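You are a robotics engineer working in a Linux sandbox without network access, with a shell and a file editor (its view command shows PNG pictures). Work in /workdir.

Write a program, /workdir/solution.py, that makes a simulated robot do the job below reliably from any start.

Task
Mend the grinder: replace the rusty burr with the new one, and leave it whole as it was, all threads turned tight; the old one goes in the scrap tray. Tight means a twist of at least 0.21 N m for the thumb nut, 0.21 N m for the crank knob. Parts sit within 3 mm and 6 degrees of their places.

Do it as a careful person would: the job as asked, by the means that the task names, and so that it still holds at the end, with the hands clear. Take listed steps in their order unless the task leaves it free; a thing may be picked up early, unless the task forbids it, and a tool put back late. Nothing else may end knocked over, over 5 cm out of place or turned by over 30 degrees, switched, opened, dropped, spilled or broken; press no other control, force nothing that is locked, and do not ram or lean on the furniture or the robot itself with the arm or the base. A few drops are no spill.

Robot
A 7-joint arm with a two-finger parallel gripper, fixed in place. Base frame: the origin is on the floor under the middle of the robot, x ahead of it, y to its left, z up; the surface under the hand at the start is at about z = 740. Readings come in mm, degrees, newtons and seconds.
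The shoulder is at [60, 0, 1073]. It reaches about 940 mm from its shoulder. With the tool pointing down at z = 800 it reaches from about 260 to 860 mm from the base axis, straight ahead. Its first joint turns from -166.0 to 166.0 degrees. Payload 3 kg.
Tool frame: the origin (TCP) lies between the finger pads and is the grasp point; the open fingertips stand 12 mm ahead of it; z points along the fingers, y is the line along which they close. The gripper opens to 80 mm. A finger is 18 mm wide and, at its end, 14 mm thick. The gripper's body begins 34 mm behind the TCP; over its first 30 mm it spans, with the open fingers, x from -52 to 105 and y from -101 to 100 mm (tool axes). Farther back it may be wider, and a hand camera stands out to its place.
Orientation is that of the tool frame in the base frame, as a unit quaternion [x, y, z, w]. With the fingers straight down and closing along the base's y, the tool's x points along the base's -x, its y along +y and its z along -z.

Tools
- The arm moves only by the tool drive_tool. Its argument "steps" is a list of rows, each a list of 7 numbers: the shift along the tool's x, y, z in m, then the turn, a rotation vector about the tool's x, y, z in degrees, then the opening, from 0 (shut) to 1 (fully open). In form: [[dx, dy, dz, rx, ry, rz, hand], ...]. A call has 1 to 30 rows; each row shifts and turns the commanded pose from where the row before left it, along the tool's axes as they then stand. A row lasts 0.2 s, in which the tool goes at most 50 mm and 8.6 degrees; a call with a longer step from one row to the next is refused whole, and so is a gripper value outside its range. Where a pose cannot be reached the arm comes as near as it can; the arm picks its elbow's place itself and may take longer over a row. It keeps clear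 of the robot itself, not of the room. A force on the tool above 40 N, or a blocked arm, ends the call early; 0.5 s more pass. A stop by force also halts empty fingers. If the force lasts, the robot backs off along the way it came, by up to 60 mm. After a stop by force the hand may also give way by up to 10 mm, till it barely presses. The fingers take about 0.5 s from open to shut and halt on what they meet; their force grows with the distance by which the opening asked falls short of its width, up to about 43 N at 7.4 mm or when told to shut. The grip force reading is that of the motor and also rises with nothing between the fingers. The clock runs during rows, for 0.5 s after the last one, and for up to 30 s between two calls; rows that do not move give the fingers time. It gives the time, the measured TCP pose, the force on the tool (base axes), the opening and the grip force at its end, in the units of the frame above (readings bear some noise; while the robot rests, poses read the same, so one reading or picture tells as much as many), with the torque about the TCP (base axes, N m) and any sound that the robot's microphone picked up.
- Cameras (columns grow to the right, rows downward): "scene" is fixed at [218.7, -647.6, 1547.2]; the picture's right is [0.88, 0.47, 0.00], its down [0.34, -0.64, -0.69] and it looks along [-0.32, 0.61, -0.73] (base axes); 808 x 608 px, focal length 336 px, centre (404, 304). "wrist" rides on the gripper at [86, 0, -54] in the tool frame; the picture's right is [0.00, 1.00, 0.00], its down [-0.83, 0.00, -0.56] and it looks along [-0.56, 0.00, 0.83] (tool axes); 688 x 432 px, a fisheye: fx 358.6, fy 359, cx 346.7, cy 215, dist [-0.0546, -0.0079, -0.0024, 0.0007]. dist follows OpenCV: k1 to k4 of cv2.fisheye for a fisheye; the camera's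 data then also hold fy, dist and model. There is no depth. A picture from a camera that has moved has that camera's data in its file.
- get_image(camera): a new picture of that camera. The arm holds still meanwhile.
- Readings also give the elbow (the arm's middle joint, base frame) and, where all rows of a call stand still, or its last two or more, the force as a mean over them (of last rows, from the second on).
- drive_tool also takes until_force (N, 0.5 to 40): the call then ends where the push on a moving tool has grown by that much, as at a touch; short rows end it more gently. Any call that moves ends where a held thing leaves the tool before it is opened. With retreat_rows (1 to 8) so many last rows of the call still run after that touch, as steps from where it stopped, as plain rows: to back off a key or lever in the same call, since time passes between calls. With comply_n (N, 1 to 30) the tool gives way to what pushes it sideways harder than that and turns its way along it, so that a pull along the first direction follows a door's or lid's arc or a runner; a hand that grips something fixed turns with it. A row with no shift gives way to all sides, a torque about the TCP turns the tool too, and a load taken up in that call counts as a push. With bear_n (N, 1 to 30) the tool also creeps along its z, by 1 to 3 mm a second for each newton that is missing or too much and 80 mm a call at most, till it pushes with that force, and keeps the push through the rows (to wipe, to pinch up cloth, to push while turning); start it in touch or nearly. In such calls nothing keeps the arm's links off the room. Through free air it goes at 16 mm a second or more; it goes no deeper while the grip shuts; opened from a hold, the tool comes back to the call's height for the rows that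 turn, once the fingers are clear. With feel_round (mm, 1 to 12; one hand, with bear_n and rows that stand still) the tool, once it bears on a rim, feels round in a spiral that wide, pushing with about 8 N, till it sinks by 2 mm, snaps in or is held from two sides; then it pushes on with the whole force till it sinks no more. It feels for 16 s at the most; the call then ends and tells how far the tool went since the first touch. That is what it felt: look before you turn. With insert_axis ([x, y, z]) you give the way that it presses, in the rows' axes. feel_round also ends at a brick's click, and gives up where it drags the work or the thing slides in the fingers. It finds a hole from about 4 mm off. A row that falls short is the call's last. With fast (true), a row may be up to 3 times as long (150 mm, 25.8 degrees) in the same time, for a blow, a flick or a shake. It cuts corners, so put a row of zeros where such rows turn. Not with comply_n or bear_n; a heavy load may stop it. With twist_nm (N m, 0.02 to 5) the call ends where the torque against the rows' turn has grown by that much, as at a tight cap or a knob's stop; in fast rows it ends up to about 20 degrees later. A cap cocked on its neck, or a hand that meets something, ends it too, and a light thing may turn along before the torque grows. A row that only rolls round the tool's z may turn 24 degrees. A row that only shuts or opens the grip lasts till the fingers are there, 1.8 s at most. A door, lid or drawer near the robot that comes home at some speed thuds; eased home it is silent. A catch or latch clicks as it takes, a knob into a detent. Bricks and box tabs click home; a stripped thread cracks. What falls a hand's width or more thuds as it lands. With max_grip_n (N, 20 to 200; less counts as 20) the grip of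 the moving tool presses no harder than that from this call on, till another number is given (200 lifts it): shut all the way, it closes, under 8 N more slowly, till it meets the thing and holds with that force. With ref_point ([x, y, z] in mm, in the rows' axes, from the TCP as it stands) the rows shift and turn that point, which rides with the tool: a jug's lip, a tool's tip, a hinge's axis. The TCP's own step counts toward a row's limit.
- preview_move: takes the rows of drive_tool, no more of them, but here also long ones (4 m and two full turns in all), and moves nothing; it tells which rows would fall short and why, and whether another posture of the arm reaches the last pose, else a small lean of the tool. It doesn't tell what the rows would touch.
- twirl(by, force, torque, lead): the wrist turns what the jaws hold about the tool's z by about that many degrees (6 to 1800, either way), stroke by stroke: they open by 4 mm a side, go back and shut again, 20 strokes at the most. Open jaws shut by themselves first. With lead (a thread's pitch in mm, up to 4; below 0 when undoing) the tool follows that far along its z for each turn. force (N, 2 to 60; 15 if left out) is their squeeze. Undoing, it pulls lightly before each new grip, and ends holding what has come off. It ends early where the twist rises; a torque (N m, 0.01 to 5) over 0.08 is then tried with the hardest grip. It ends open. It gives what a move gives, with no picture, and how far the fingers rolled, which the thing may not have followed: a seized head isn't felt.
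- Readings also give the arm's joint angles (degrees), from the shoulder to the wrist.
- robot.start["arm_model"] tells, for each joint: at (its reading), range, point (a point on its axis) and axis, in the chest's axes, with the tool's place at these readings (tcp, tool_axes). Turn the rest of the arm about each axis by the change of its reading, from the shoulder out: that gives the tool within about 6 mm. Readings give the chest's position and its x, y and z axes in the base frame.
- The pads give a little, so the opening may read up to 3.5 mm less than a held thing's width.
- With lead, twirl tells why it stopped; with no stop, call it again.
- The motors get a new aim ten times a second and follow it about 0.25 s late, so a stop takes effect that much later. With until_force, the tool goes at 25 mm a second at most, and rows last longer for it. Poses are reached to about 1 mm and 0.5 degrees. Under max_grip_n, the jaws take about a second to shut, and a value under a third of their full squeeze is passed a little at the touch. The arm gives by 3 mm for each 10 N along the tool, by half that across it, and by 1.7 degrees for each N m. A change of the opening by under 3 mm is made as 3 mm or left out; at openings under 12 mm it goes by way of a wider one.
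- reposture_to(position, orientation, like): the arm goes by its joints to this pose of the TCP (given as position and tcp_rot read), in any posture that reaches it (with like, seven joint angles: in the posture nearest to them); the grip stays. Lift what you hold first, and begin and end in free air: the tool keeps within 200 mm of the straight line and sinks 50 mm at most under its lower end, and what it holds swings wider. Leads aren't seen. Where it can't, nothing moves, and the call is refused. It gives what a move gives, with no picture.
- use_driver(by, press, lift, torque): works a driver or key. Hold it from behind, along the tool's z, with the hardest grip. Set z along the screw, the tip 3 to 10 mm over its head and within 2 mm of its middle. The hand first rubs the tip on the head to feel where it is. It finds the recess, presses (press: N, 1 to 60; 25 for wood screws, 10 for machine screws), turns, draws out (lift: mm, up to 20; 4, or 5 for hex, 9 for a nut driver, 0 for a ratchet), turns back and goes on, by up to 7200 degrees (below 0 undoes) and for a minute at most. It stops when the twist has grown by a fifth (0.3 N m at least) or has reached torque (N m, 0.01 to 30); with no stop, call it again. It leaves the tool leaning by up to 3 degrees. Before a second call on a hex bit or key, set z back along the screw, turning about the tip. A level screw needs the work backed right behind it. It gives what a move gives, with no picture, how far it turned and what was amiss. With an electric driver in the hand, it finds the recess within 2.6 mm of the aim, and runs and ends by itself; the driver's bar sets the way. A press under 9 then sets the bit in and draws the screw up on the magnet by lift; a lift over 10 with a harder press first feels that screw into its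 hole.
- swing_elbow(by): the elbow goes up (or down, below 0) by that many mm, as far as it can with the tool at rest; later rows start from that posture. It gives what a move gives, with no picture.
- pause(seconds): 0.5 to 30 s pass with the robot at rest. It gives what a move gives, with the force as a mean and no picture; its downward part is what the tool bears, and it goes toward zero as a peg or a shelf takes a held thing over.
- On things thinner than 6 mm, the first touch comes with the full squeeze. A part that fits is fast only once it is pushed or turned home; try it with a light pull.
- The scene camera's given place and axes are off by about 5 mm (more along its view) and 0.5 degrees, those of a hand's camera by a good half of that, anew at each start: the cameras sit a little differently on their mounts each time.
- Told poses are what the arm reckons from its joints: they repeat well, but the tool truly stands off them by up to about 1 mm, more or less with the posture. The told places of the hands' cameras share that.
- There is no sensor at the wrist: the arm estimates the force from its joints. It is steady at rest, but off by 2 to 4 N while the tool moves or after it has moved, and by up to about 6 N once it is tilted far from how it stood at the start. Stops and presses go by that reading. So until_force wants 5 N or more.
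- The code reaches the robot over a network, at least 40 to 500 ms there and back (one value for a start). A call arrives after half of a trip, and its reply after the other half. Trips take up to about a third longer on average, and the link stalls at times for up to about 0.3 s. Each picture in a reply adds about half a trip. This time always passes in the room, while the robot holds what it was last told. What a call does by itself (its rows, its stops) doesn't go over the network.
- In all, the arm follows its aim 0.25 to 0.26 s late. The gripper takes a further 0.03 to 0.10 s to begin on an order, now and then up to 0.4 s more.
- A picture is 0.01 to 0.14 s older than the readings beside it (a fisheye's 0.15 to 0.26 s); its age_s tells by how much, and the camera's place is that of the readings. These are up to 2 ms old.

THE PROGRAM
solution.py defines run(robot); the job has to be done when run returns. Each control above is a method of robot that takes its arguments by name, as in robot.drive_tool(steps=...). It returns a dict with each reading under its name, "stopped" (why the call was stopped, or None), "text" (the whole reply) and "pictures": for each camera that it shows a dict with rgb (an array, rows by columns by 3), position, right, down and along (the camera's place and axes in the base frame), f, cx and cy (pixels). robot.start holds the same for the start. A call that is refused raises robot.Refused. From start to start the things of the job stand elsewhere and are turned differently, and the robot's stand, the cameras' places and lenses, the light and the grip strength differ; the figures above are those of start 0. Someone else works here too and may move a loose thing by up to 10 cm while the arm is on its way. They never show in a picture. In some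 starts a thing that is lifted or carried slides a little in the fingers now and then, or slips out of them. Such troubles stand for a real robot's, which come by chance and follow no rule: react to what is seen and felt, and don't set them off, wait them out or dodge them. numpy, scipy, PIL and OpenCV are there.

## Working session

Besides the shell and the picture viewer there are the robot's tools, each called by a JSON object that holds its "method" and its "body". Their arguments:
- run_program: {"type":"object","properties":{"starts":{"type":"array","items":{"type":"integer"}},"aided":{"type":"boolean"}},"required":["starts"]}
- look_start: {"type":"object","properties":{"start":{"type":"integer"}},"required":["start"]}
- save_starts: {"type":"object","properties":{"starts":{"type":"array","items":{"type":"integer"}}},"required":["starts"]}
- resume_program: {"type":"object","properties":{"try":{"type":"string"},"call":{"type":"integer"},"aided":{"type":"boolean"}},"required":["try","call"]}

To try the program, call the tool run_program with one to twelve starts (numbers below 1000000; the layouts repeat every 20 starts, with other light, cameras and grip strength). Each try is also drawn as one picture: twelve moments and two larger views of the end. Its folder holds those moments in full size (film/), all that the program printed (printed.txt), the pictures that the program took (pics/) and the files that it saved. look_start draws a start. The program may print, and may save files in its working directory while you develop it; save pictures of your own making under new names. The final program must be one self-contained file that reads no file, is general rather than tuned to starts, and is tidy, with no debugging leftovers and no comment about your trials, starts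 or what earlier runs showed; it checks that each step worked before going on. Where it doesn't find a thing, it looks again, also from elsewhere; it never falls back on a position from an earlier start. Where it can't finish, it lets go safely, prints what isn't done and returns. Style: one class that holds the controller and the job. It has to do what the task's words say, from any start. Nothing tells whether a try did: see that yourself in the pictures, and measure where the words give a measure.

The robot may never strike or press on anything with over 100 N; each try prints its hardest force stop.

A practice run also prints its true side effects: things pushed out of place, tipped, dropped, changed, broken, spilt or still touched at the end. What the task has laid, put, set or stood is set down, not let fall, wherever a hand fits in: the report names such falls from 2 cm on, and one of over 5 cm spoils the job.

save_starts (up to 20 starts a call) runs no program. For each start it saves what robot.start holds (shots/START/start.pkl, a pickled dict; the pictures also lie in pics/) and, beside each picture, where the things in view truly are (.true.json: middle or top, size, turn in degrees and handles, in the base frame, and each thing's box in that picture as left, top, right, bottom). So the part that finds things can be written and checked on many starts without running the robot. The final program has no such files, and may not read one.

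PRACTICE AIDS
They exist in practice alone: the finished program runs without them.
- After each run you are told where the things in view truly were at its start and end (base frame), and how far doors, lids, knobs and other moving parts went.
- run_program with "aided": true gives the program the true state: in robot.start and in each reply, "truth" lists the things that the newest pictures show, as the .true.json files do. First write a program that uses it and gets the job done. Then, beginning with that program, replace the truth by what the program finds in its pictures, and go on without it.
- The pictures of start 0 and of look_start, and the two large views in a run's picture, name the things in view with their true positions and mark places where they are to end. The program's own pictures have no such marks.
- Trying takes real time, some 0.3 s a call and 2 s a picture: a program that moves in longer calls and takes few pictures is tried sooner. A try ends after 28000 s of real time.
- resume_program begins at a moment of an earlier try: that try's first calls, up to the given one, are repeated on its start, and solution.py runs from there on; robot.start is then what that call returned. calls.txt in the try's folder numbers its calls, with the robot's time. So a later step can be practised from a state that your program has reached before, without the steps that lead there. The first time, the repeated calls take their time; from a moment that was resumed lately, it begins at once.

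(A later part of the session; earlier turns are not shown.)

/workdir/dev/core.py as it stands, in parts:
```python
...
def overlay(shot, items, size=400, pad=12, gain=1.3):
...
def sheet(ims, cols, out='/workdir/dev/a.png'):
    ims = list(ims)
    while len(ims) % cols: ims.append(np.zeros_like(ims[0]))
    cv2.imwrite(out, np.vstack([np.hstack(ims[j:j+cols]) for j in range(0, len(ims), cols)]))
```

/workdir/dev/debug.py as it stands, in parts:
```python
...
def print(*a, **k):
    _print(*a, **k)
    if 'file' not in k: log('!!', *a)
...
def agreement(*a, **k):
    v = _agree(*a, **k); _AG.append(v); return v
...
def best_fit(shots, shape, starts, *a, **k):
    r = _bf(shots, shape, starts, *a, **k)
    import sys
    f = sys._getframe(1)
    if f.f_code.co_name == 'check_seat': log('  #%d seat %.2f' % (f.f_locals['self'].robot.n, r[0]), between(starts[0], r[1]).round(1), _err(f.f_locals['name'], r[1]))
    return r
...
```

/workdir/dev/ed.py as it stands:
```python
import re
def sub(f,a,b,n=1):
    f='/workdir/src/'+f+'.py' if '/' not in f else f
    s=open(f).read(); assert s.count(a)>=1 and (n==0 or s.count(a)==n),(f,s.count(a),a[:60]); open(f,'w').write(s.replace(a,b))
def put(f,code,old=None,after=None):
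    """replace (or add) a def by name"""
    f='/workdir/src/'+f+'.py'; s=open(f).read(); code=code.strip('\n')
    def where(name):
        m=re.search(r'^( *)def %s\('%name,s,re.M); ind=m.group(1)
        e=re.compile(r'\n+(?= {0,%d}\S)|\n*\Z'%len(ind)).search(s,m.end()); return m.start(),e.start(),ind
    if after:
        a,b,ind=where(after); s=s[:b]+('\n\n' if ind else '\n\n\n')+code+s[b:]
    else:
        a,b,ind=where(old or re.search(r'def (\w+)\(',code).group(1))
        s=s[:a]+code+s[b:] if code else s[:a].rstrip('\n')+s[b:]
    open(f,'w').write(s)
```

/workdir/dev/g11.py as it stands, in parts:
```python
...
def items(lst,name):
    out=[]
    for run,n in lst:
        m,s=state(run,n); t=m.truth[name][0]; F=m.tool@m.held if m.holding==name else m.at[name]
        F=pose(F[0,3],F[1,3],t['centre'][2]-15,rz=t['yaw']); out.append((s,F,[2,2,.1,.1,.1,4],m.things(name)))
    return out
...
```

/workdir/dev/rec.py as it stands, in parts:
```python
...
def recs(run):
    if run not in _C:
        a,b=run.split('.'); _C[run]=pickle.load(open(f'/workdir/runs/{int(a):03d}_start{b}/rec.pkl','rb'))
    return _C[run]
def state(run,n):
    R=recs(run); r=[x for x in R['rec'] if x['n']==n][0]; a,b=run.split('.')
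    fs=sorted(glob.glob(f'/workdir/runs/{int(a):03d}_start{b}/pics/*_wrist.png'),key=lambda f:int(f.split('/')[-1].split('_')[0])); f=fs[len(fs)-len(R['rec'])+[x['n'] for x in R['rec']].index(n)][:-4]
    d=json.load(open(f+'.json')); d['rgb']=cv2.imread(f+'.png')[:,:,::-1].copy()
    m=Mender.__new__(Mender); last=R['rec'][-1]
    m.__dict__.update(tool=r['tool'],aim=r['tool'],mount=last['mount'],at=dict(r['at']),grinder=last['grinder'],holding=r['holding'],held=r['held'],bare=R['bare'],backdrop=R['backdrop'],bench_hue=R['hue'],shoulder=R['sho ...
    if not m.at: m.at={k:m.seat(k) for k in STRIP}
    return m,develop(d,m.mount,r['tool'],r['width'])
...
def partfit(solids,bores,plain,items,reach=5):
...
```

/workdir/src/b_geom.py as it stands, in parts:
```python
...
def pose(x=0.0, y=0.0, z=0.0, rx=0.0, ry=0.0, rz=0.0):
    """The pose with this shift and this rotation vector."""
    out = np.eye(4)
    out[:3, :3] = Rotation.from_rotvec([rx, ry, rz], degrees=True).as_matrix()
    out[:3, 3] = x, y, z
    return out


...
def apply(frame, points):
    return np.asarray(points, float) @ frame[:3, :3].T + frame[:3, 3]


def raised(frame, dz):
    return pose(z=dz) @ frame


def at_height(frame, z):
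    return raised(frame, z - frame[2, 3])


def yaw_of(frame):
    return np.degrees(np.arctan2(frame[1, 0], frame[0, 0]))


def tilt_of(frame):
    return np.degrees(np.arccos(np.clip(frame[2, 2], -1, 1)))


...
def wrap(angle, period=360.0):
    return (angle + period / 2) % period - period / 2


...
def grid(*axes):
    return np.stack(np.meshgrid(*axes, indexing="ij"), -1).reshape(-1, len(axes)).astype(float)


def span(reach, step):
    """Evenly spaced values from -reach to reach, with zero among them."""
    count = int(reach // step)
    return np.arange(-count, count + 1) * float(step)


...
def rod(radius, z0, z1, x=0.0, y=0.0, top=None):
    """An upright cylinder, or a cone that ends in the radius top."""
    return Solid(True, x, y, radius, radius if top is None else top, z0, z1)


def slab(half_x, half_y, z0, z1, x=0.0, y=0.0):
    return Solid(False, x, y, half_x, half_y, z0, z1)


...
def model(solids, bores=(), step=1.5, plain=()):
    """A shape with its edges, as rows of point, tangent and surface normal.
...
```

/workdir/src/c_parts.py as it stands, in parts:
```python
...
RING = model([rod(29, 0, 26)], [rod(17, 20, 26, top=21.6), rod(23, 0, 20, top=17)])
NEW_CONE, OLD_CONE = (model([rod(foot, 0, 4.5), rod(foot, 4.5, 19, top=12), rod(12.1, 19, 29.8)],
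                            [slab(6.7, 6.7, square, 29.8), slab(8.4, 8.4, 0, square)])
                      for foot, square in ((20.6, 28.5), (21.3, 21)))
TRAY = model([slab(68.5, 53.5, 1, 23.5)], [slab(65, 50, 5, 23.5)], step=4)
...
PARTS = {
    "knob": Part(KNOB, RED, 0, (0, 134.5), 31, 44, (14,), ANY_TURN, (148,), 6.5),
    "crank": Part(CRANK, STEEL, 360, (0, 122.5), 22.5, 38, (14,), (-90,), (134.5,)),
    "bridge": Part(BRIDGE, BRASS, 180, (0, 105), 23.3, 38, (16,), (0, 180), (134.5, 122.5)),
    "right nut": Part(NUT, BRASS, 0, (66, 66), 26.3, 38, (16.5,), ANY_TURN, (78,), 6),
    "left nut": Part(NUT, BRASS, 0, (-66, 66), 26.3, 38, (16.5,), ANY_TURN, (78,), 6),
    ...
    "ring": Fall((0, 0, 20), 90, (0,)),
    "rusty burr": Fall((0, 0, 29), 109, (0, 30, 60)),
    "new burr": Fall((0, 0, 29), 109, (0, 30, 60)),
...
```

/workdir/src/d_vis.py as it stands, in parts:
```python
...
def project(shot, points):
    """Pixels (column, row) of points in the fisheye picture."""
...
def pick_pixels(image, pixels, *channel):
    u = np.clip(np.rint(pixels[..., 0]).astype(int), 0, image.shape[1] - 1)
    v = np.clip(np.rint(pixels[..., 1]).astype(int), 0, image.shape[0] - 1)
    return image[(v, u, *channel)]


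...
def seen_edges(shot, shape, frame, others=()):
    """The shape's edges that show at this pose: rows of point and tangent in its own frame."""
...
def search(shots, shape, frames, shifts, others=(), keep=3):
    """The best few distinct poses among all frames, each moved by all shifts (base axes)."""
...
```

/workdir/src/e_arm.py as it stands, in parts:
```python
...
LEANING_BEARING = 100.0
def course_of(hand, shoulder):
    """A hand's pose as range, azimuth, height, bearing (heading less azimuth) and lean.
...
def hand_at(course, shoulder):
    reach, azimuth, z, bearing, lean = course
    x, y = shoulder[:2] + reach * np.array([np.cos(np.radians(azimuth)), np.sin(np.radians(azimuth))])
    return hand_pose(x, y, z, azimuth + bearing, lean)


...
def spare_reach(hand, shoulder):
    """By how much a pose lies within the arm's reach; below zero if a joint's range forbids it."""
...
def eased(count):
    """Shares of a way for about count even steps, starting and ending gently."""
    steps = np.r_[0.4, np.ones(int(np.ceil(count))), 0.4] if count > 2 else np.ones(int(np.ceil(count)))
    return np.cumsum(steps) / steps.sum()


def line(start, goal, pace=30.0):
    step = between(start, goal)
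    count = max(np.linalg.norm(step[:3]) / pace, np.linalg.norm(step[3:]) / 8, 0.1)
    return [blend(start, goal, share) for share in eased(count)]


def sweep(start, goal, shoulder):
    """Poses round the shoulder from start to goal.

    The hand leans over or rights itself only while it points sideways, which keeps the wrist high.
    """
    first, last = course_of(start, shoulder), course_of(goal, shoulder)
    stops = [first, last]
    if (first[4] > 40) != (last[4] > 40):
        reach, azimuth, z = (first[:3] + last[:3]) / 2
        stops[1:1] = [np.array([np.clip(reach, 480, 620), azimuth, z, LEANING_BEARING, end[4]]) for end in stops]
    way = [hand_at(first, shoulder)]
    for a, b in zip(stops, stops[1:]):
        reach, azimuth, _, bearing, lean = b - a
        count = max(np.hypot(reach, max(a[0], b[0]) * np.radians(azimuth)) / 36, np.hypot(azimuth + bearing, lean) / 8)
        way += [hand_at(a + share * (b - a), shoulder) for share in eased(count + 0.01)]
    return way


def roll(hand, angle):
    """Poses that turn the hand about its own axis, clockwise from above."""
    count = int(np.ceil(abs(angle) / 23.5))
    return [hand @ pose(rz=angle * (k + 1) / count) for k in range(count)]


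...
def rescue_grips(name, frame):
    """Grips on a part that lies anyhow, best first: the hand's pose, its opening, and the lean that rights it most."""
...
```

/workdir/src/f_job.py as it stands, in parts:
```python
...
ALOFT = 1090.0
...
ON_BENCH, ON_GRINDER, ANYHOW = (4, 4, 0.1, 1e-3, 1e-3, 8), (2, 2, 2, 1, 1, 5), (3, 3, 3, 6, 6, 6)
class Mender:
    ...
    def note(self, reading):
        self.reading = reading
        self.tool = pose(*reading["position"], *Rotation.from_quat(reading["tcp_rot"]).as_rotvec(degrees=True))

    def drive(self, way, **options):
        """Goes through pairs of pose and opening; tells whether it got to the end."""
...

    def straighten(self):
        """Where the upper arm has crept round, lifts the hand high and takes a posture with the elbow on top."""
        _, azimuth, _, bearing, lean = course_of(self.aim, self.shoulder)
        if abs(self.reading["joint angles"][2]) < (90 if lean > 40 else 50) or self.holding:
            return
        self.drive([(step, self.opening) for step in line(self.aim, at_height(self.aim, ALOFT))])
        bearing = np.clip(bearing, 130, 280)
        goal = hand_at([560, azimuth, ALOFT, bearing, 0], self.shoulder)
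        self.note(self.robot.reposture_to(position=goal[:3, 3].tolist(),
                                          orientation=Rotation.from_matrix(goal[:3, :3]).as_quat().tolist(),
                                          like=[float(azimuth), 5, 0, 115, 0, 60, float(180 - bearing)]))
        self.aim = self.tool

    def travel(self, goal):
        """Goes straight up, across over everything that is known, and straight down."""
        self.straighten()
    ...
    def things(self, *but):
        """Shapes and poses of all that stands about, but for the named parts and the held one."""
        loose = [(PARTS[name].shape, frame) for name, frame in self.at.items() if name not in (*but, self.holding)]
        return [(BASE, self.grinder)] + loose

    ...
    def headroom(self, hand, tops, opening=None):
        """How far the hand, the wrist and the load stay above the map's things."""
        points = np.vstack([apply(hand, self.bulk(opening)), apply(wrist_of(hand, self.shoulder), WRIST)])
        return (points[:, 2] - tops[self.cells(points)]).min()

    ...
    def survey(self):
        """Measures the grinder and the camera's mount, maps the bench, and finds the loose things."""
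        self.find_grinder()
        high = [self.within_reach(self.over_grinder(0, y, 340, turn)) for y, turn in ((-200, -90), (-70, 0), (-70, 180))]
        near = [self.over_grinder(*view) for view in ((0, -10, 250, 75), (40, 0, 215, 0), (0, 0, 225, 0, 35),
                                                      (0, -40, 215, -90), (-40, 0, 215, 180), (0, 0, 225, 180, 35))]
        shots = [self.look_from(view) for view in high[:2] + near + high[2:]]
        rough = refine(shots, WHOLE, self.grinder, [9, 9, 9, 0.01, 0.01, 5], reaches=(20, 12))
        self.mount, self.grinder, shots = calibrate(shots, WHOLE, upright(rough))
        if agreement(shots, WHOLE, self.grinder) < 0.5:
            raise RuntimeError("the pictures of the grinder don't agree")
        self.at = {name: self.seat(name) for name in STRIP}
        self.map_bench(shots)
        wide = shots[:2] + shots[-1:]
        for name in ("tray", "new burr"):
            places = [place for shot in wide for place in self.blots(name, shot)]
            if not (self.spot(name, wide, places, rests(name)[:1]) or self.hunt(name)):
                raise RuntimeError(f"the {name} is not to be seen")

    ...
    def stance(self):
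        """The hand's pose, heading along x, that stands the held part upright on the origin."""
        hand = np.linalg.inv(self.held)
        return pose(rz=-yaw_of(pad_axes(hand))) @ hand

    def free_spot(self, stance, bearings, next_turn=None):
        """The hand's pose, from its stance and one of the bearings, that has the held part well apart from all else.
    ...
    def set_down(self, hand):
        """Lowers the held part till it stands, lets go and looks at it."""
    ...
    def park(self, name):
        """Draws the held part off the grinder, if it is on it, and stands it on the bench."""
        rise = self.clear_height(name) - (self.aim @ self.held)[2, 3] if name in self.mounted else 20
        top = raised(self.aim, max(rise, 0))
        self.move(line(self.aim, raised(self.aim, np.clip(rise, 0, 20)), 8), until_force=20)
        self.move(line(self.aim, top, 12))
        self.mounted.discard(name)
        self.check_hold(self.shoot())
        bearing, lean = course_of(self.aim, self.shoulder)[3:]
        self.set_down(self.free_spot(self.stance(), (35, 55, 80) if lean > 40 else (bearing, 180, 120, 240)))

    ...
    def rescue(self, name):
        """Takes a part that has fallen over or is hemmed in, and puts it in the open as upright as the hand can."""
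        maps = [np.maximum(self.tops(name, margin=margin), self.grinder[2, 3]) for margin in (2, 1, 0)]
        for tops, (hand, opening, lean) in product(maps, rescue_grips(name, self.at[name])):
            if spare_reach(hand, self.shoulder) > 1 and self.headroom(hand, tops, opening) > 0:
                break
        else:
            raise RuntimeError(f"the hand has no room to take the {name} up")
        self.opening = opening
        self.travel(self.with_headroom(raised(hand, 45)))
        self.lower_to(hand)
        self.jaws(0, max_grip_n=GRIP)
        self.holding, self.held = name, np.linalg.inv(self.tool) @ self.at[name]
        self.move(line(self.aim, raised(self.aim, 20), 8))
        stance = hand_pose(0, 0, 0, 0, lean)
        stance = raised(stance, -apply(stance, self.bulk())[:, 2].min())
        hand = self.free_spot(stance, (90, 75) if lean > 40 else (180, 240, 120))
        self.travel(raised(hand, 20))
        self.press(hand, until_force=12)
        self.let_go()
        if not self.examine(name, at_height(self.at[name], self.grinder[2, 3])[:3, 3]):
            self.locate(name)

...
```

```bash
cd /workdir && awk '$1>=349 && $1<=356' runs/028_start0/joints.txt; tail -16 runs/028_start0/joints.txt; python3 - <<'EOF'
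exec(open('/workdir/dev/rec.py').read())
ns=[r['n'] for r in recs('28.0')['rec'] if 365<r['n']<480]; print(ns)
ims=[]; c=np.array([660,313,757.])
for n in ns:
    m,s=state('28.0',n)
    if np.linalg.norm(s.camera[:3,3]-c)<230 and len(ims)<6:
        u,v=project(s,c); M=np.array([[3,0,200-3*u],[0,3,200-3*v]]); print(n,end=' ')
        ims.append(cv2.warpAffine(s.rgb[:,:,::-1],M,(400,400),flags=cv2.INTER_CUBIC).clip(0,255).astype('u1'))
sheet(ims,3)
EOF
```

```text
350 drive_tool [ 50.  53. -41.  86.  40.  55.  79.] [ 288.  188. 1212.] [732. 224. 840.] [0.4, -0.7, 0.3] 67.2
352 drive_tool [ 25.  76. -18.  27.  12. 103. -14.] [ 366.  115. 1070.] [730. 223. 840.] [0.8, -1.1, -0.2] 70.3
353 drive_tool [  15.   60.   19.   63.  -14.   84. -170.] [ 354.  109. 1164.] [659. 312. 814.] [1.2, -2.3, -0.5] 44.3
354 drive_tool [  15.   60.   19.   63.  -14.   84. -170.] [ 354.  109. 1164.] [659. 312. 814.] [1.3, -2.3, -0.4] 44.3
355 drive_tool [  16.   62.   19.   63.  -15.   83. -170.] [ 356.  110. 1154.] [659. 312. 797.] [-0.7, 0.5, 0.1] 44.3
356 drive_tool [  16.   65.   19.   61.  -15.   81. -170.] [ 360.  113. 1137.] [659. 313. 769.] [-0.7, -1.7, -1.4] 44.3
485 drive_tool [ 48.   2.  31. 160.  -4.  18. -17.] [  84.   91. 1386.] [124. 376. 840.] [-1.8, -2.3, -0.7] 80.0
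487 drive_tool [ 54.   2.  25. 160.  -4.  18. 102.] [  83.   92. 1386.] [124. 375. 840.] [-0.6, -0.4, 0.5] 80.0
489 drive_tool [41. 29. -1. 92. -1. 74. -4.] [ 230.  145. 1311.] [543. 401. 964.] [-2.9, -1.5, 0.0] 80.0
491 drive_tool [35. 27. -4. 98. 39. 70. 57.] [ 242.  119. 1317.] [550. 408. 964.] [-0.3, -1.0, 2.3] 80.0
493 drive_tool [  40.    1.   13.  134.   15.   50. -118.] [ 113.   69. 1388.] [333. 409. 965.] [0.5, -1.9, 1.0] 72.0
494 drive_tool [  45.   24.   13.  129.    5.   51. -163.] [ 190.  155. 1329.] [281. 394. 805.] [-1.2, -0.1, 2.1] 72.0
495 drive_tool [  45.   26.   13.  129.    4.   49. -162.] [ 197.  163. 1321.] [281. 394. 789.] [0.1, -0.3, 0.3] 72.0
496 drive_tool [  45.   30.   12.  128.    3.   46. -162.] [ 210.  175. 1304.] [281. 394. 760.] [0.2, -1.7, 0.4] 72.0
497 drive_tool [  45.   30.   12.  128.    3.   46. -162.] [ 210.  175. 1304.] [281. 394. 760.] [-1.0, -1.2, 1.1] 58.0
498 drive_tool [  46.   27.   12.  128.    5.   48. -162.] [ 199.  168. 1316.] [281. 394. 780.] [0.8, 0.4, -2.3] 58.0
499 drive_tool [100.  41. -28. 114. 165. -21. -94.] [  55.  265. 1264.] [293. 416. 789.] [-2.0, -0.1, -1.8] 58.0
500 drive_tool [ 71.  40.  -4. 106. 165. -33. -84.] [ 152.  251. 1261.] [294. 415. 787.] [-1.5, 0.7, -0.3] 58.0
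501 drive_tool [ 71.  39.  -4. 107. 164. -33. -84.] [ 151.  245. 1269.] [294. 414. 796.] [-0.4, -0.3, -2.9] 58.0
502 drive_tool [ 71.  37.  -4. 108. 164. -33. -84.] [ 150.  241. 1274.] [293. 412. 803.] [-1.3, -0.5, -0.4] 77.9
503 drive_tool [ 71.  37.  -4. 108. 164. -33. -83.] [ 147.  240. 1276.] [293. 411. 805.] [-0.6, -1.6, 1.8] 43.9
504 drive_tool [ 68.  33.   0. 115. 156. -26. -85.] [ 149.  225. 1293.] [293. 404. 804.] [-0.3, -0.1, 1.2] 43.9
[368, 370, 372, 374, 377, 379, 381, 384, 389, 391, 393, 396, 398, 400, 402, 407, 409, 411, 414, 416, 418, 421, 423, 425, 427, 430, 432, 434, 437, 440, 442, 444, 449, 451, 453, 455, 458, 460, 462, 465, 467, 469, 474, 477, 479]
370 372 374 377 379 381 
```

View /workdir/dev/a.png

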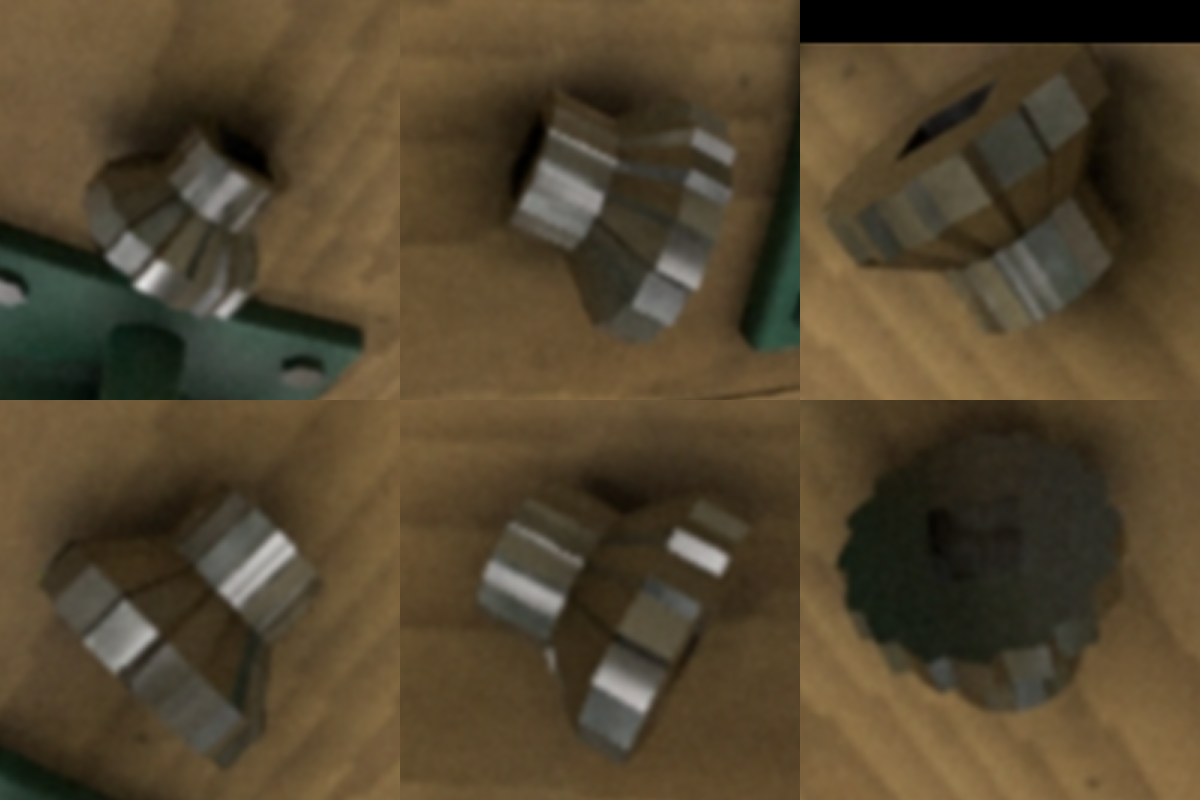

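```bash
cd /workdir && grep -h closed runs/021_start*/log.txt | grep " 55.\]" | sed 's/.*\] \[//; s/\]//' | awk '{print $3+0, $5+0, $6+0, $7+0}' | python3 -c "
import sys,numpy as np; a=np.loadtxt(sys.stdin); print(a.min(0),a.max(0)); print(np.sort(a[:,1]))"; cat > dev/g18.py <<'EOF'
exec(open('/workdir/dev/rec.py').read())
ns=[r['n'] for r in recs('28.0')['rec'] if 365<r['n']<480]; c=np.array([660,313,757.])
S=[]
for n in ns:
    r=[x for x in recs('28.0')['rec'] if x['n']==n][0]
    if np.linalg.norm(apply(r['tool'],[86,0,-55])-c)<260:
        m,s=state('28.0',n)
        if pick_pixels(s.room,project(s,c)): S.append(s)
print(len(S)); others=m.things('new burr')
sol=[rod(20,0,7.5),rod(20,7.5,20,top=12),rod(12,20,29.8)]; bo=[slab(6.7,6.7,0,29.8)]
shape=model(sol,bo)
frames=[pose(*c,rz=y)@pose(rx=112)@pose(rz=sp)@pose(z=-15) for y in range(0,360,10) for sp in (0,30,60)]
sure,F=best_fit(S[:6],shape,search(S[:6],shape,frames,grid(span(4,2),span(4,2),span(2,2)),others),ANYHOW,others)
print(sure,tilt_of(F),apply(F,[0,0,15]),[round(agreement([s],shape,F,others),2) for s in S],[round(agreement([s],NEW_CONE,F,others),2) for s in S])
r=partfit(sol,bo,[],[(s,F,[.7,.7,.7,.3,.3,.3],others) for s in S],reach=6)
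sheet([overlay(s,[(pl,F,o)],400) for s,pl,F,o,d in r[:6]],3)
EOF
python3 dev/g18.py
```

```text
[-67.  39.  10.   0.] [ 37. 151.  94.  64.]
[ 39.  43.  51.  63.  69.  72.  74.  84.  88.  93.  96.  97. 100. 100.
 103. 107. 114. 121. 124. 124. 125. 126. 128. 128. 129. 131. 134. 134.
 135. 138. 138. 138. 138. 140. 141. 142. 142. 143. 143. 144. 144. 144.
 144. 144. 145. 145. 146. 146. 147. 148. 151.]
31
0.6325334196326744 113.32251493938222 [659.38 312.95 756.56] [0.66, 0.62, 0.66, 0.55, 0.52, 0.58, 0.66, 0.51, 0.61, 0.54, 0.53, 0.62, 0.52, 0.55, 0.52, 0.62, 0.61, 0.58, 0.62, 0.64, 0.57, 0.53, 0.68, 0.48, 0.52, 0.6, 0.59, 0.53, 0.61, 0.55, 0.59] [0.52, 0.45, 0.37, 0.32, 0.37, 0.45, 0.54, 0.45, 0.38, 0.31, 0.42, 0.42, 0.33, 0.4, 0.47, 0.48, 0.47, 0.37, 0.45, 0.48, 0.39, 0.35, 0.55, 0.36, 0.41, 0.43, 0.41, 0.5, 0.39, 0.37, 0.47]
rim r20.0 z0.0 @0,0                      n 1979 sure 0.71 [ 0.04 -0.11]
rim r20.0 z7.5 @0,0                      n 2374 sure 0.81 [0.04 0.41]
rim r12.0 z20.0 @0,0                     n 1042 sure 0.29 [-0.12 -0.85]
rim r12.0 z29.8 @0,0                     n  827 sure 0.83 [-0.21  0.22]
x 6.7 z0.0 @0,0                          n  270 sure 0.62 [-0.05 -0.04]
y 6.7 z0.0 @0,0                          n  271 sure 0.68 [ 0.08 -0.11]
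x 6.7 z29.8 @0,0                         n   88 sure 0.70 [ 0.13 -0.12]
y 6.7 z29.8 @0,0                         n   86 sure 0.77 [0.25 0.06]
wall r20.0-20.0 z0.0-7.5 @0,0            n  366 sure 0.74 [0.27 0.  ]
wall r20.0-12.0 z7.5-20.0 @0,0           n  532 sure 0.68 [-0.07 -0.04]
wall r12.0-12.0 z20.0-29.8 @0,0          n  323 sure 0.75 [-0.23  0.01]
```

View /workdir/dev/a.png

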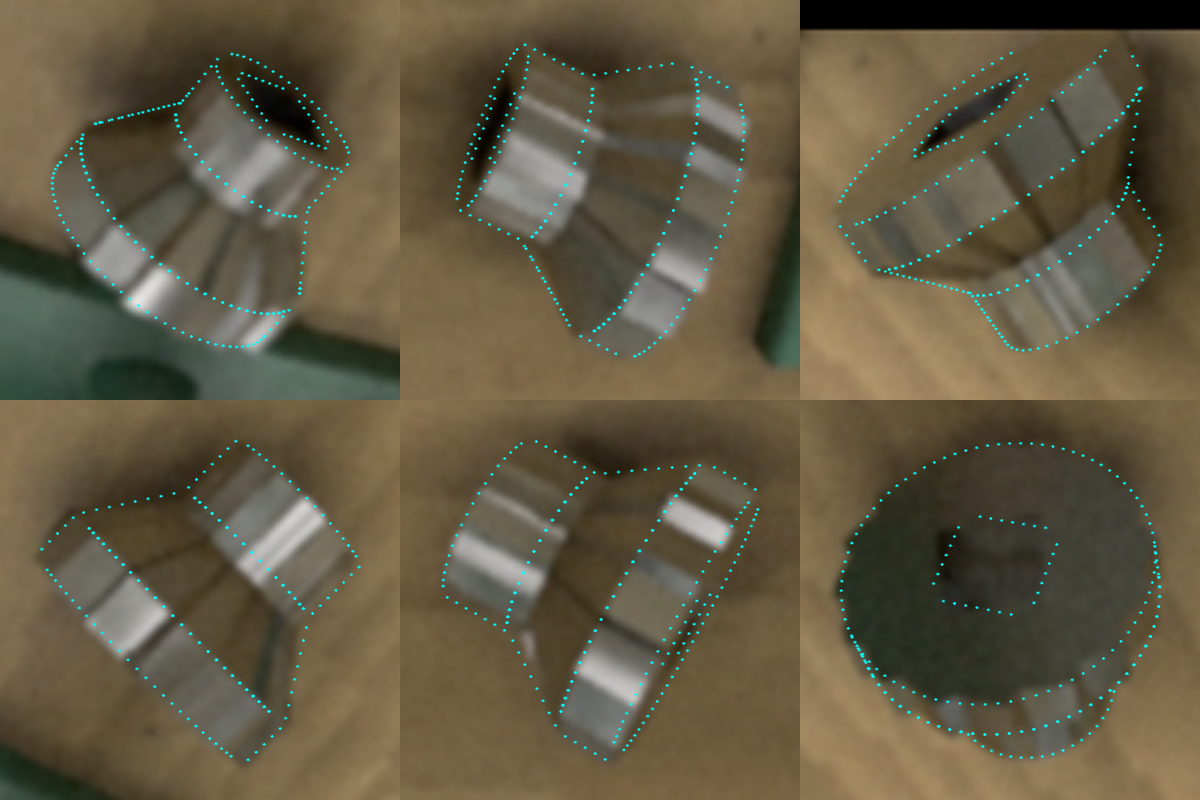

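```bash
cd /workdir && cat > dev/g19.py <<'EOF'
exec(open('/workdir/dev/rec.py').read())
def cone(f,b,n,bores): return model([rod(f,0,b),rod(f,b,n,top=12),rod(12,n,29.8)],bores)
runs=['21.0','21.5','21.6','21.7','21.8','21.10','21.12','21.13']
for name,sq in (('new burr',28.5),('rusty burr',21)):
    C={'old':PARTS[name].shape,'thru':cone(20.1,8,18,[slab(6.7,6.7,0,29.8)]),'hollow':cone(20.1,8,18,[slab(6.7,6.7,sq,29.8),slab(8.4,8.4,1.3,sq),slab(6.7,6.7,0,1.3)]),'thru20.6':cone(20.6,8,18,[slab(6.7,6.7,0,29.8)])}
    res={k:{0:[],1:[]} for k in C}
    for run in runs:
        for r in recs(run)['rec']:
            if name not in r['at'] or not r['truth'].get(name): continue
            h=r['holding']==name; F=r['tool']@r['held'] if h else r['at'][name]; t=r['truth'][name][0]
            if np.linalg.norm(apply(r['tool'],[86,0,-55])-F[:3,3])>200 or np.linalg.norm(apply(F,[0,0,15])-t['centre'])>3: continue
            m,s=state(run,r['n']); o=m.things(name)
            for k,sh in C.items():
                sure,G=best_fit([s],sh,[pose(*F[:3,3],rz=t['yaw']+d) for d in (-6,6)],(2,2,1 if h else .1,1e-3,1e-3,8),o)
                e=apply(G,[0,0,15])-t['centre']; d=s.camera[:3,3]-G[:3,3]; d[2]=0; d/=np.linalg.norm(d)
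                res[k][int(h)].append([sure,e@d,np.cross(d,e)[2],e[2],wrap(yaw_of(G)-t['yaw'],90)])
    for k in C:
        for h in (0,1): a=np.array(res[k][h]); print(name,k,'held' if h else 'free',len(a),a.mean(0),a.std(0),a[:,0].min().round(2))
EOF
python3 dev/g19.py
```

```text
new burr old free 208 [ 0.23  0.02  0.09  0.35 -4.1 ] [0.29 0.63 0.54 0.37 4.3 ] 0.0
new burr old held 20 [ 0.65 -0.1  -0.05  0.7   0.18] [0.1  0.51 0.46 0.62 0.72] 0.42
new burr thru free 208 [ 0.27  0.02  0.1   0.35 -3.7 ] [0.33 0.63 0.56 0.37 3.9 ] 0.0
new burr thru held 20 [ 0.69 -0.22 -0.07  1.05 -0.12] [0.05 0.41 0.45 0.69 0.5 ] 0.53
new burr hollow free 208 [ 0.25  0.01  0.1   0.35 -3.63] [0.31 0.63 0.57 0.37 4.34] 0.0
new burr hollow held 20 [ 0.69 -0.21 -0.06  0.97  0.09] [0.07 0.41 0.46 0.59 0.72] 0.5
new burr thru20.6 free 208 [ 0.24  0.    0.11  0.34 -3.56] [0.3  0.64 0.56 0.37 4.25] 0.0
new burr thru20.6 held 20 [ 0.66 -0.29 -0.06  0.17 -0.09] [0.04 0.51 0.46 0.46 0.41] 0.56
rusty burr old free 73 [ 0.45 -0.2  -0.06  0.31 -2.2 ] [0.35 1.04 0.58 0.38 4.65] 0.0
rusty burr old held 20 [ 0.71 -0.41  0.09  0.08  0.25] [0.09 0.6  0.53 0.44 1.35] 0.55
rusty burr thru free 73 [ 0.42  0.13 -0.04  0.39 -2.  ] [0.33 0.73 0.56 0.42 4.57] 0.0
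rusty burr thru held 20 [ 0.78  0.42  0.09  2.89 -0.16] [0.04 0.98 0.53 0.57 0.4 ] 0.66
rusty burr hollow free 73 [ 0.41  0.14 -0.04  0.39 -2.09] [0.32 0.73 0.57 0.42 4.51] 0.0
rusty burr hollow held 20 [ 0.78  0.41  0.08  3.04 -0.06] [0.05 0.98 0.52 0.64 0.38] 0.66
rusty burr thru20.6 free 73 [ 0.52  0.04 -0.04  0.37 -2.28] [0.39 0.66 0.56 0.4  4.37] 0.0
rusty burr thru20.6 held 20 [ 0.84  0.06  0.09  0.94 -0.18] [0.04 0.5  0.54 0.43 0.2 ] 0.71
```

```bash
cd /workdir && cat > /tmp/p.py <<'EOF'
exec(open('/workdir/dev/ed.py').read())
s=open('/workdir/dev/g19.py').read()
import re
s=re.sub(r"    C=\{.*\n", "    C={'old':PARTS[name].shape,'new':cone(20.4 if sq>25 else 20.85,8,18,[slab(6.7,6.7,0,29.8)])}\n", s)
s=s.replace("o=m.things(name)\n","o=m.things(name)\n            if len(seen_edges(s,NEW_CONE,F,o))<90: continue\n")
open('/workdir/dev/g19.py','w').write(s)
EOF
python3 /tmp/p.py; python3 dev/g19.py;  cat > /tmp/p.py <<'EOF'
exec(open('/workdir/dev/ed.py').read())
sub('c_parts', '''NEW_CONE, OLD_CONE = (model([rod(foot, 0, 4.5), rod(foot, 4.5, 19, top=12), rod(12.1, 19, 29.8)],
                            [slab(6.7, 6.7, square, 29.8), slab(8.4, 8.4, 0, square)])
                      for foot, square in ((20.6, 28.5), (21.3, 21)))''', '''NEW_CONE, OLD_CONE = (model([rod(foot, 0, 8), rod(foot, 8, 18, top=12), rod(12, 18, 29.8)], [slab(6.7, 6.7, 0, 29.8)])
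                      for foot in (20.4, 20.85))''')
sub('c_parts', '109, (0, 30, 60)', '112, (0, 30, 60)', 2)
put('e_arm', '''
def sweep(start, goal, shoulder):
    """Poses round the shoulder from start to goal.

    The hand turns far only while it is plumb, and leans far over or rights itself only while it points
    sideways.  That keeps the wrist high and off its limits.
    """
    first, last = course_of(start, shoulder), course_of(goal, shoulder)
    stops = [first, last]
    if (first[4] > 40) != (last[4] > 40):
        reach, azimuth, z = (first[:3] + last[:3]) / 2
        stops[1:1] = [np.array([np.clip(reach, 480, 620), azimuth, z, LEANING_BEARING, end[4] * (end[4] > 40)])
                      for end in stops]
    for end, neighbour, index in ((last, stops[-2], -1), (first, stops[1], 1)):
        if 5 < abs(end[4]) <= 40 and abs(end[3] - neighbour[3]) > 45:
            stops.insert(index, np.array([min(end[0], 720), *end[1:4], 0]))
    way = [hand_at(first, shoulder)]
    for a, b in zip(stops, stops[1:]):
        reach, azimuth, _, bearing, lean = b - a
        count = max(np.hypot(reach, max(a[0], b[0]) * np.radians(azimuth)) / 36, np.hypot(azimuth + bearing, lean) / 8)
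        way += [hand_at(a + share * (b - a), shoulder) for share in eased(count + 0.01)]
    return way
''')
put('f_job', '''
    def straighten(self):
        """Where the upper arm or forearm has crept round, lifts the hand high and takes an easy posture."""
        _, azimuth, _, bearing, lean = course_of(self.aim, self.shoulder)
        limits = (100, 161) if lean > 40 or self.holding else (55, 120)
        if (np.abs(self.reading["joint angles"])[[2, 4]] < limits).all():
            return
        self.drive([(step, self.opening) for step in line(self.aim, at_height(self.aim, ALOFT))])
        bearing = np.clip(bearing, 130, 280)
        goal = hand_at([560, azimuth, ALOFT, bearing, 0], self.shoulder)
        self.note(self.robot.reposture_to(position=goal[:3, 3].tolist(),
                                          orientation=Rotation.from_matrix(goal[:3, :3]).as_quat().tolist(),
                                          like=[float(azimuth), 5, 0, 115, 0, 60, float(180 - bearing)]))
        self.aim = self.tool
''')
sub('f_job', 'if spare_reach(hand, self.shoulder) > 1 and self.headroom(hand, tops, opening) > 0', 'if spare_reach(hand, self.shoulder) > 10 and self.headroom(hand, tops, opening) > 0')
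sub('f_job', '''        bearing, lean = course_of(self.aim, self.shoulder)[3:]
        self.set_down(self.free_spot(self.stance(), (35, 55, 80) if lean > 40 else (bearing, 180, 120, 240)))''', '''        bearings = (35, 55, 80) if tilt_of(self.held) < 140 else (course_of(self.aim, self.shoulder)[3], 180, 120, 240)
        self.set_down(self.free_spot(self.stance(), bearings))''')
EOF
python3 /tmp/p.py; python3 - <<'EOF'
exec(open('/workdir/dev/rec.py').read())
sh=np.array([60,0,1073.])
for c in ([680,0,760,150,38],[680,0,760,180,38],[680,0,760,210,38],[680,0,760,120,38],[707,0,800,210,38],[707,0,840,210,38],[707,0,800,240,38]): print(c,spare_reach(hand_at(c,sh),sh))
m,s=state('28.0',351); m.at['bridge']=[r for r in recs('28.0')['rec'] if r['n']>352][0]['at']['bridge']
tops=np.maximum(m.tops('bridge'),m.grinder[2,3])
for h,o,f in rescue_grips('bridge',m.at['bridge'])[:14]: print(course_of(h,m.shoulder).round(),round(o),f,round(spare_reach(h,m.shoulder)),round(spare_reach(raised(h,84),m.shoulder)),round(m.headroom(h,tops,o),1))
EOF
grep -h "closed" runs/021_start{6,13}/log.txt | awk '{if ($5+0>750 || substr($5,2)+0>750) print}'
```

```text
new burr old free 58 [ 0.61 -0.01  0.1   0.41 -0.72] [0.07 0.58 0.54 0.49 4.21] 0.49
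new burr old held 20 [ 0.65 -0.1  -0.05  0.7   0.18] [0.1  0.51 0.46 0.62 0.72] 0.42
new burr new free 58 [ 0.66 -0.04  0.11  0.4  -0.32] [0.1  0.57 0.53 0.49 3.34] 0.5
new burr new held 20 [ 0.68 -0.26 -0.07  0.58  0.05] [0.04 0.48 0.46 0.55 0.43] 0.52
rusty burr old free 37 [ 0.7  -0.25  0.01  0.41 -0.29] [0.13 0.59 0.53 0.42 4.04] 0.45
rusty burr old held 20 [ 0.71 -0.41  0.09  0.08  0.25] [0.09 0.6  0.53 0.44 1.35] 0.55
rusty burr new free 37 [ 0.82 -0.08  0.01  0.44  0.07] [0.06 0.66 0.53 0.42 3.73] 0.62
rusty burr new held 20 [ 0.84 -0.12  0.09  0.03 -0.12] [0.04 0.41 0.53 0.52 0.24] 0.71
[680, 0, 760, 150, 38] -13.761788965367373
[680, 0, 760, 180, 38] -30.275703429462283
[680, 0, 760, 210, 38] -13.761788965367373
[680, 0, 760, 120, 38] 30.756184205083628
[707, 0, 800, 210, 38] -36.004789370505705
[707, 0, 840, 210, 38] -33.748341234544796
[707, 0, 800, 240, 38] 10.132928268832188
[709.  18. 756.  60. -25.] 70 52 -1 -1 0.7
[709.  18. 756.  60. -12.] 70 52 -1 -1 2.1
[709.  18. 759.  60. -25.] 70 52 -1 -1 3.7
[709.  18. 756. 240.  38.] 70 -25 1 11 0.2
[709.  18. 756.  60.   0.] 70 52 -1 -1 4.0
[709.  18. 759.  60. -12.] 70 52 -1 -1 5.1
[709.  18. 762.  60. -25.] 70 52 -1 -1 6.7
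[709.  18. 756. 240.  25.] 70 -25 33 41 0.7
[709.  18. 759. 240.  38.] 70 -25 2 11 3.2
[709.  18. 759.  60.   0.] 70 52 -1 -1 7.0
[709.  18. 756.  60.  12.] 70 52 -1 -1 2.1
[709.  18. 762.  60. -12.] 70 52 -1 -1 8.1
[709.  18. 756. 240.  12.] 70 -25 61 69 2.1
[709.  18. 759. 240.  25.] 70 -25 33 41 3.7
  #221 closed 23.0 38.2 [832.  38. 772. 208. -20.] [ 47.  73. -18.  52.  39.  42. -48.]
  #311 closed 57.1 37.9 [781.  27. 770.  55.  55.] [ 34.  65. -21.  74.  97.  58.  57.]
  #217 closed 23.0 39.9 [838.  78. 771. 355.  15.] [  64.   81.   34.   42.  -43.   50. -162.]
```

```bash
cd /workdir; ls; ls src dev runs | head -150; wc -l src/*.py
```

```text
dev
pics
runs
shots
solution.py
src
start0
dev:
a.png
b.png
bundle.py
cal.pkl
core.py
debug.py
drop.py
e1.py
e2.py
e3.py
e4.py
e5.py
ed.py
g1.py
g10.py
g11.py
g12.py
g13.py
g14.py
g15.py
g16.py
g17.py
g18.py
g19.py
g2.py
g3.py
g4.py
g5.py
g6.py
g7.py
g8.py
g9.py
hv.py
kin.py
kin2.py
kin3.py
l.sh
lib0.py
m0.png
m12.png
m18.png
m6.png
mk.sh
mont.py
rec.py
resume.py
s.png
v.py
vis0.py

runs:
002_start0
003_start0
004_start0
005_start0
006_start0
007_start0
008_start0
009_start5
010_start0
011_start0
012_start0
013_start0
014_start0
015_start0
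015_start1
015_start11
015_start13
015_start16
015_start17
015_start18
015_start19
015_start3
015_start4
015_start5
015_start9
016_start0
016_start13
016_start5
017_start0
017_start13
017_start5
018_start0
018_start13
018_start2
018_start5
018_start6
018_start7
019_start0
020_start0
021_start0
021_start10
021_start12
021_start13
021_start5
021_start6
021_start7
021_start8
022_start0
023_start0
024_start0
025_start0
026_start0
027_start0
028_start0

src:
a_head.py
b_geom.py
c_parts.py
d_vis.py
e_arm.py
f_job.py
   20 src/a_head.py
  154 src/b_geom.py
   70 src/c_parts.py
  261 src/d_vis.py
  127 src/e_arm.py
  692 src/f_job.py
 1324 total
```

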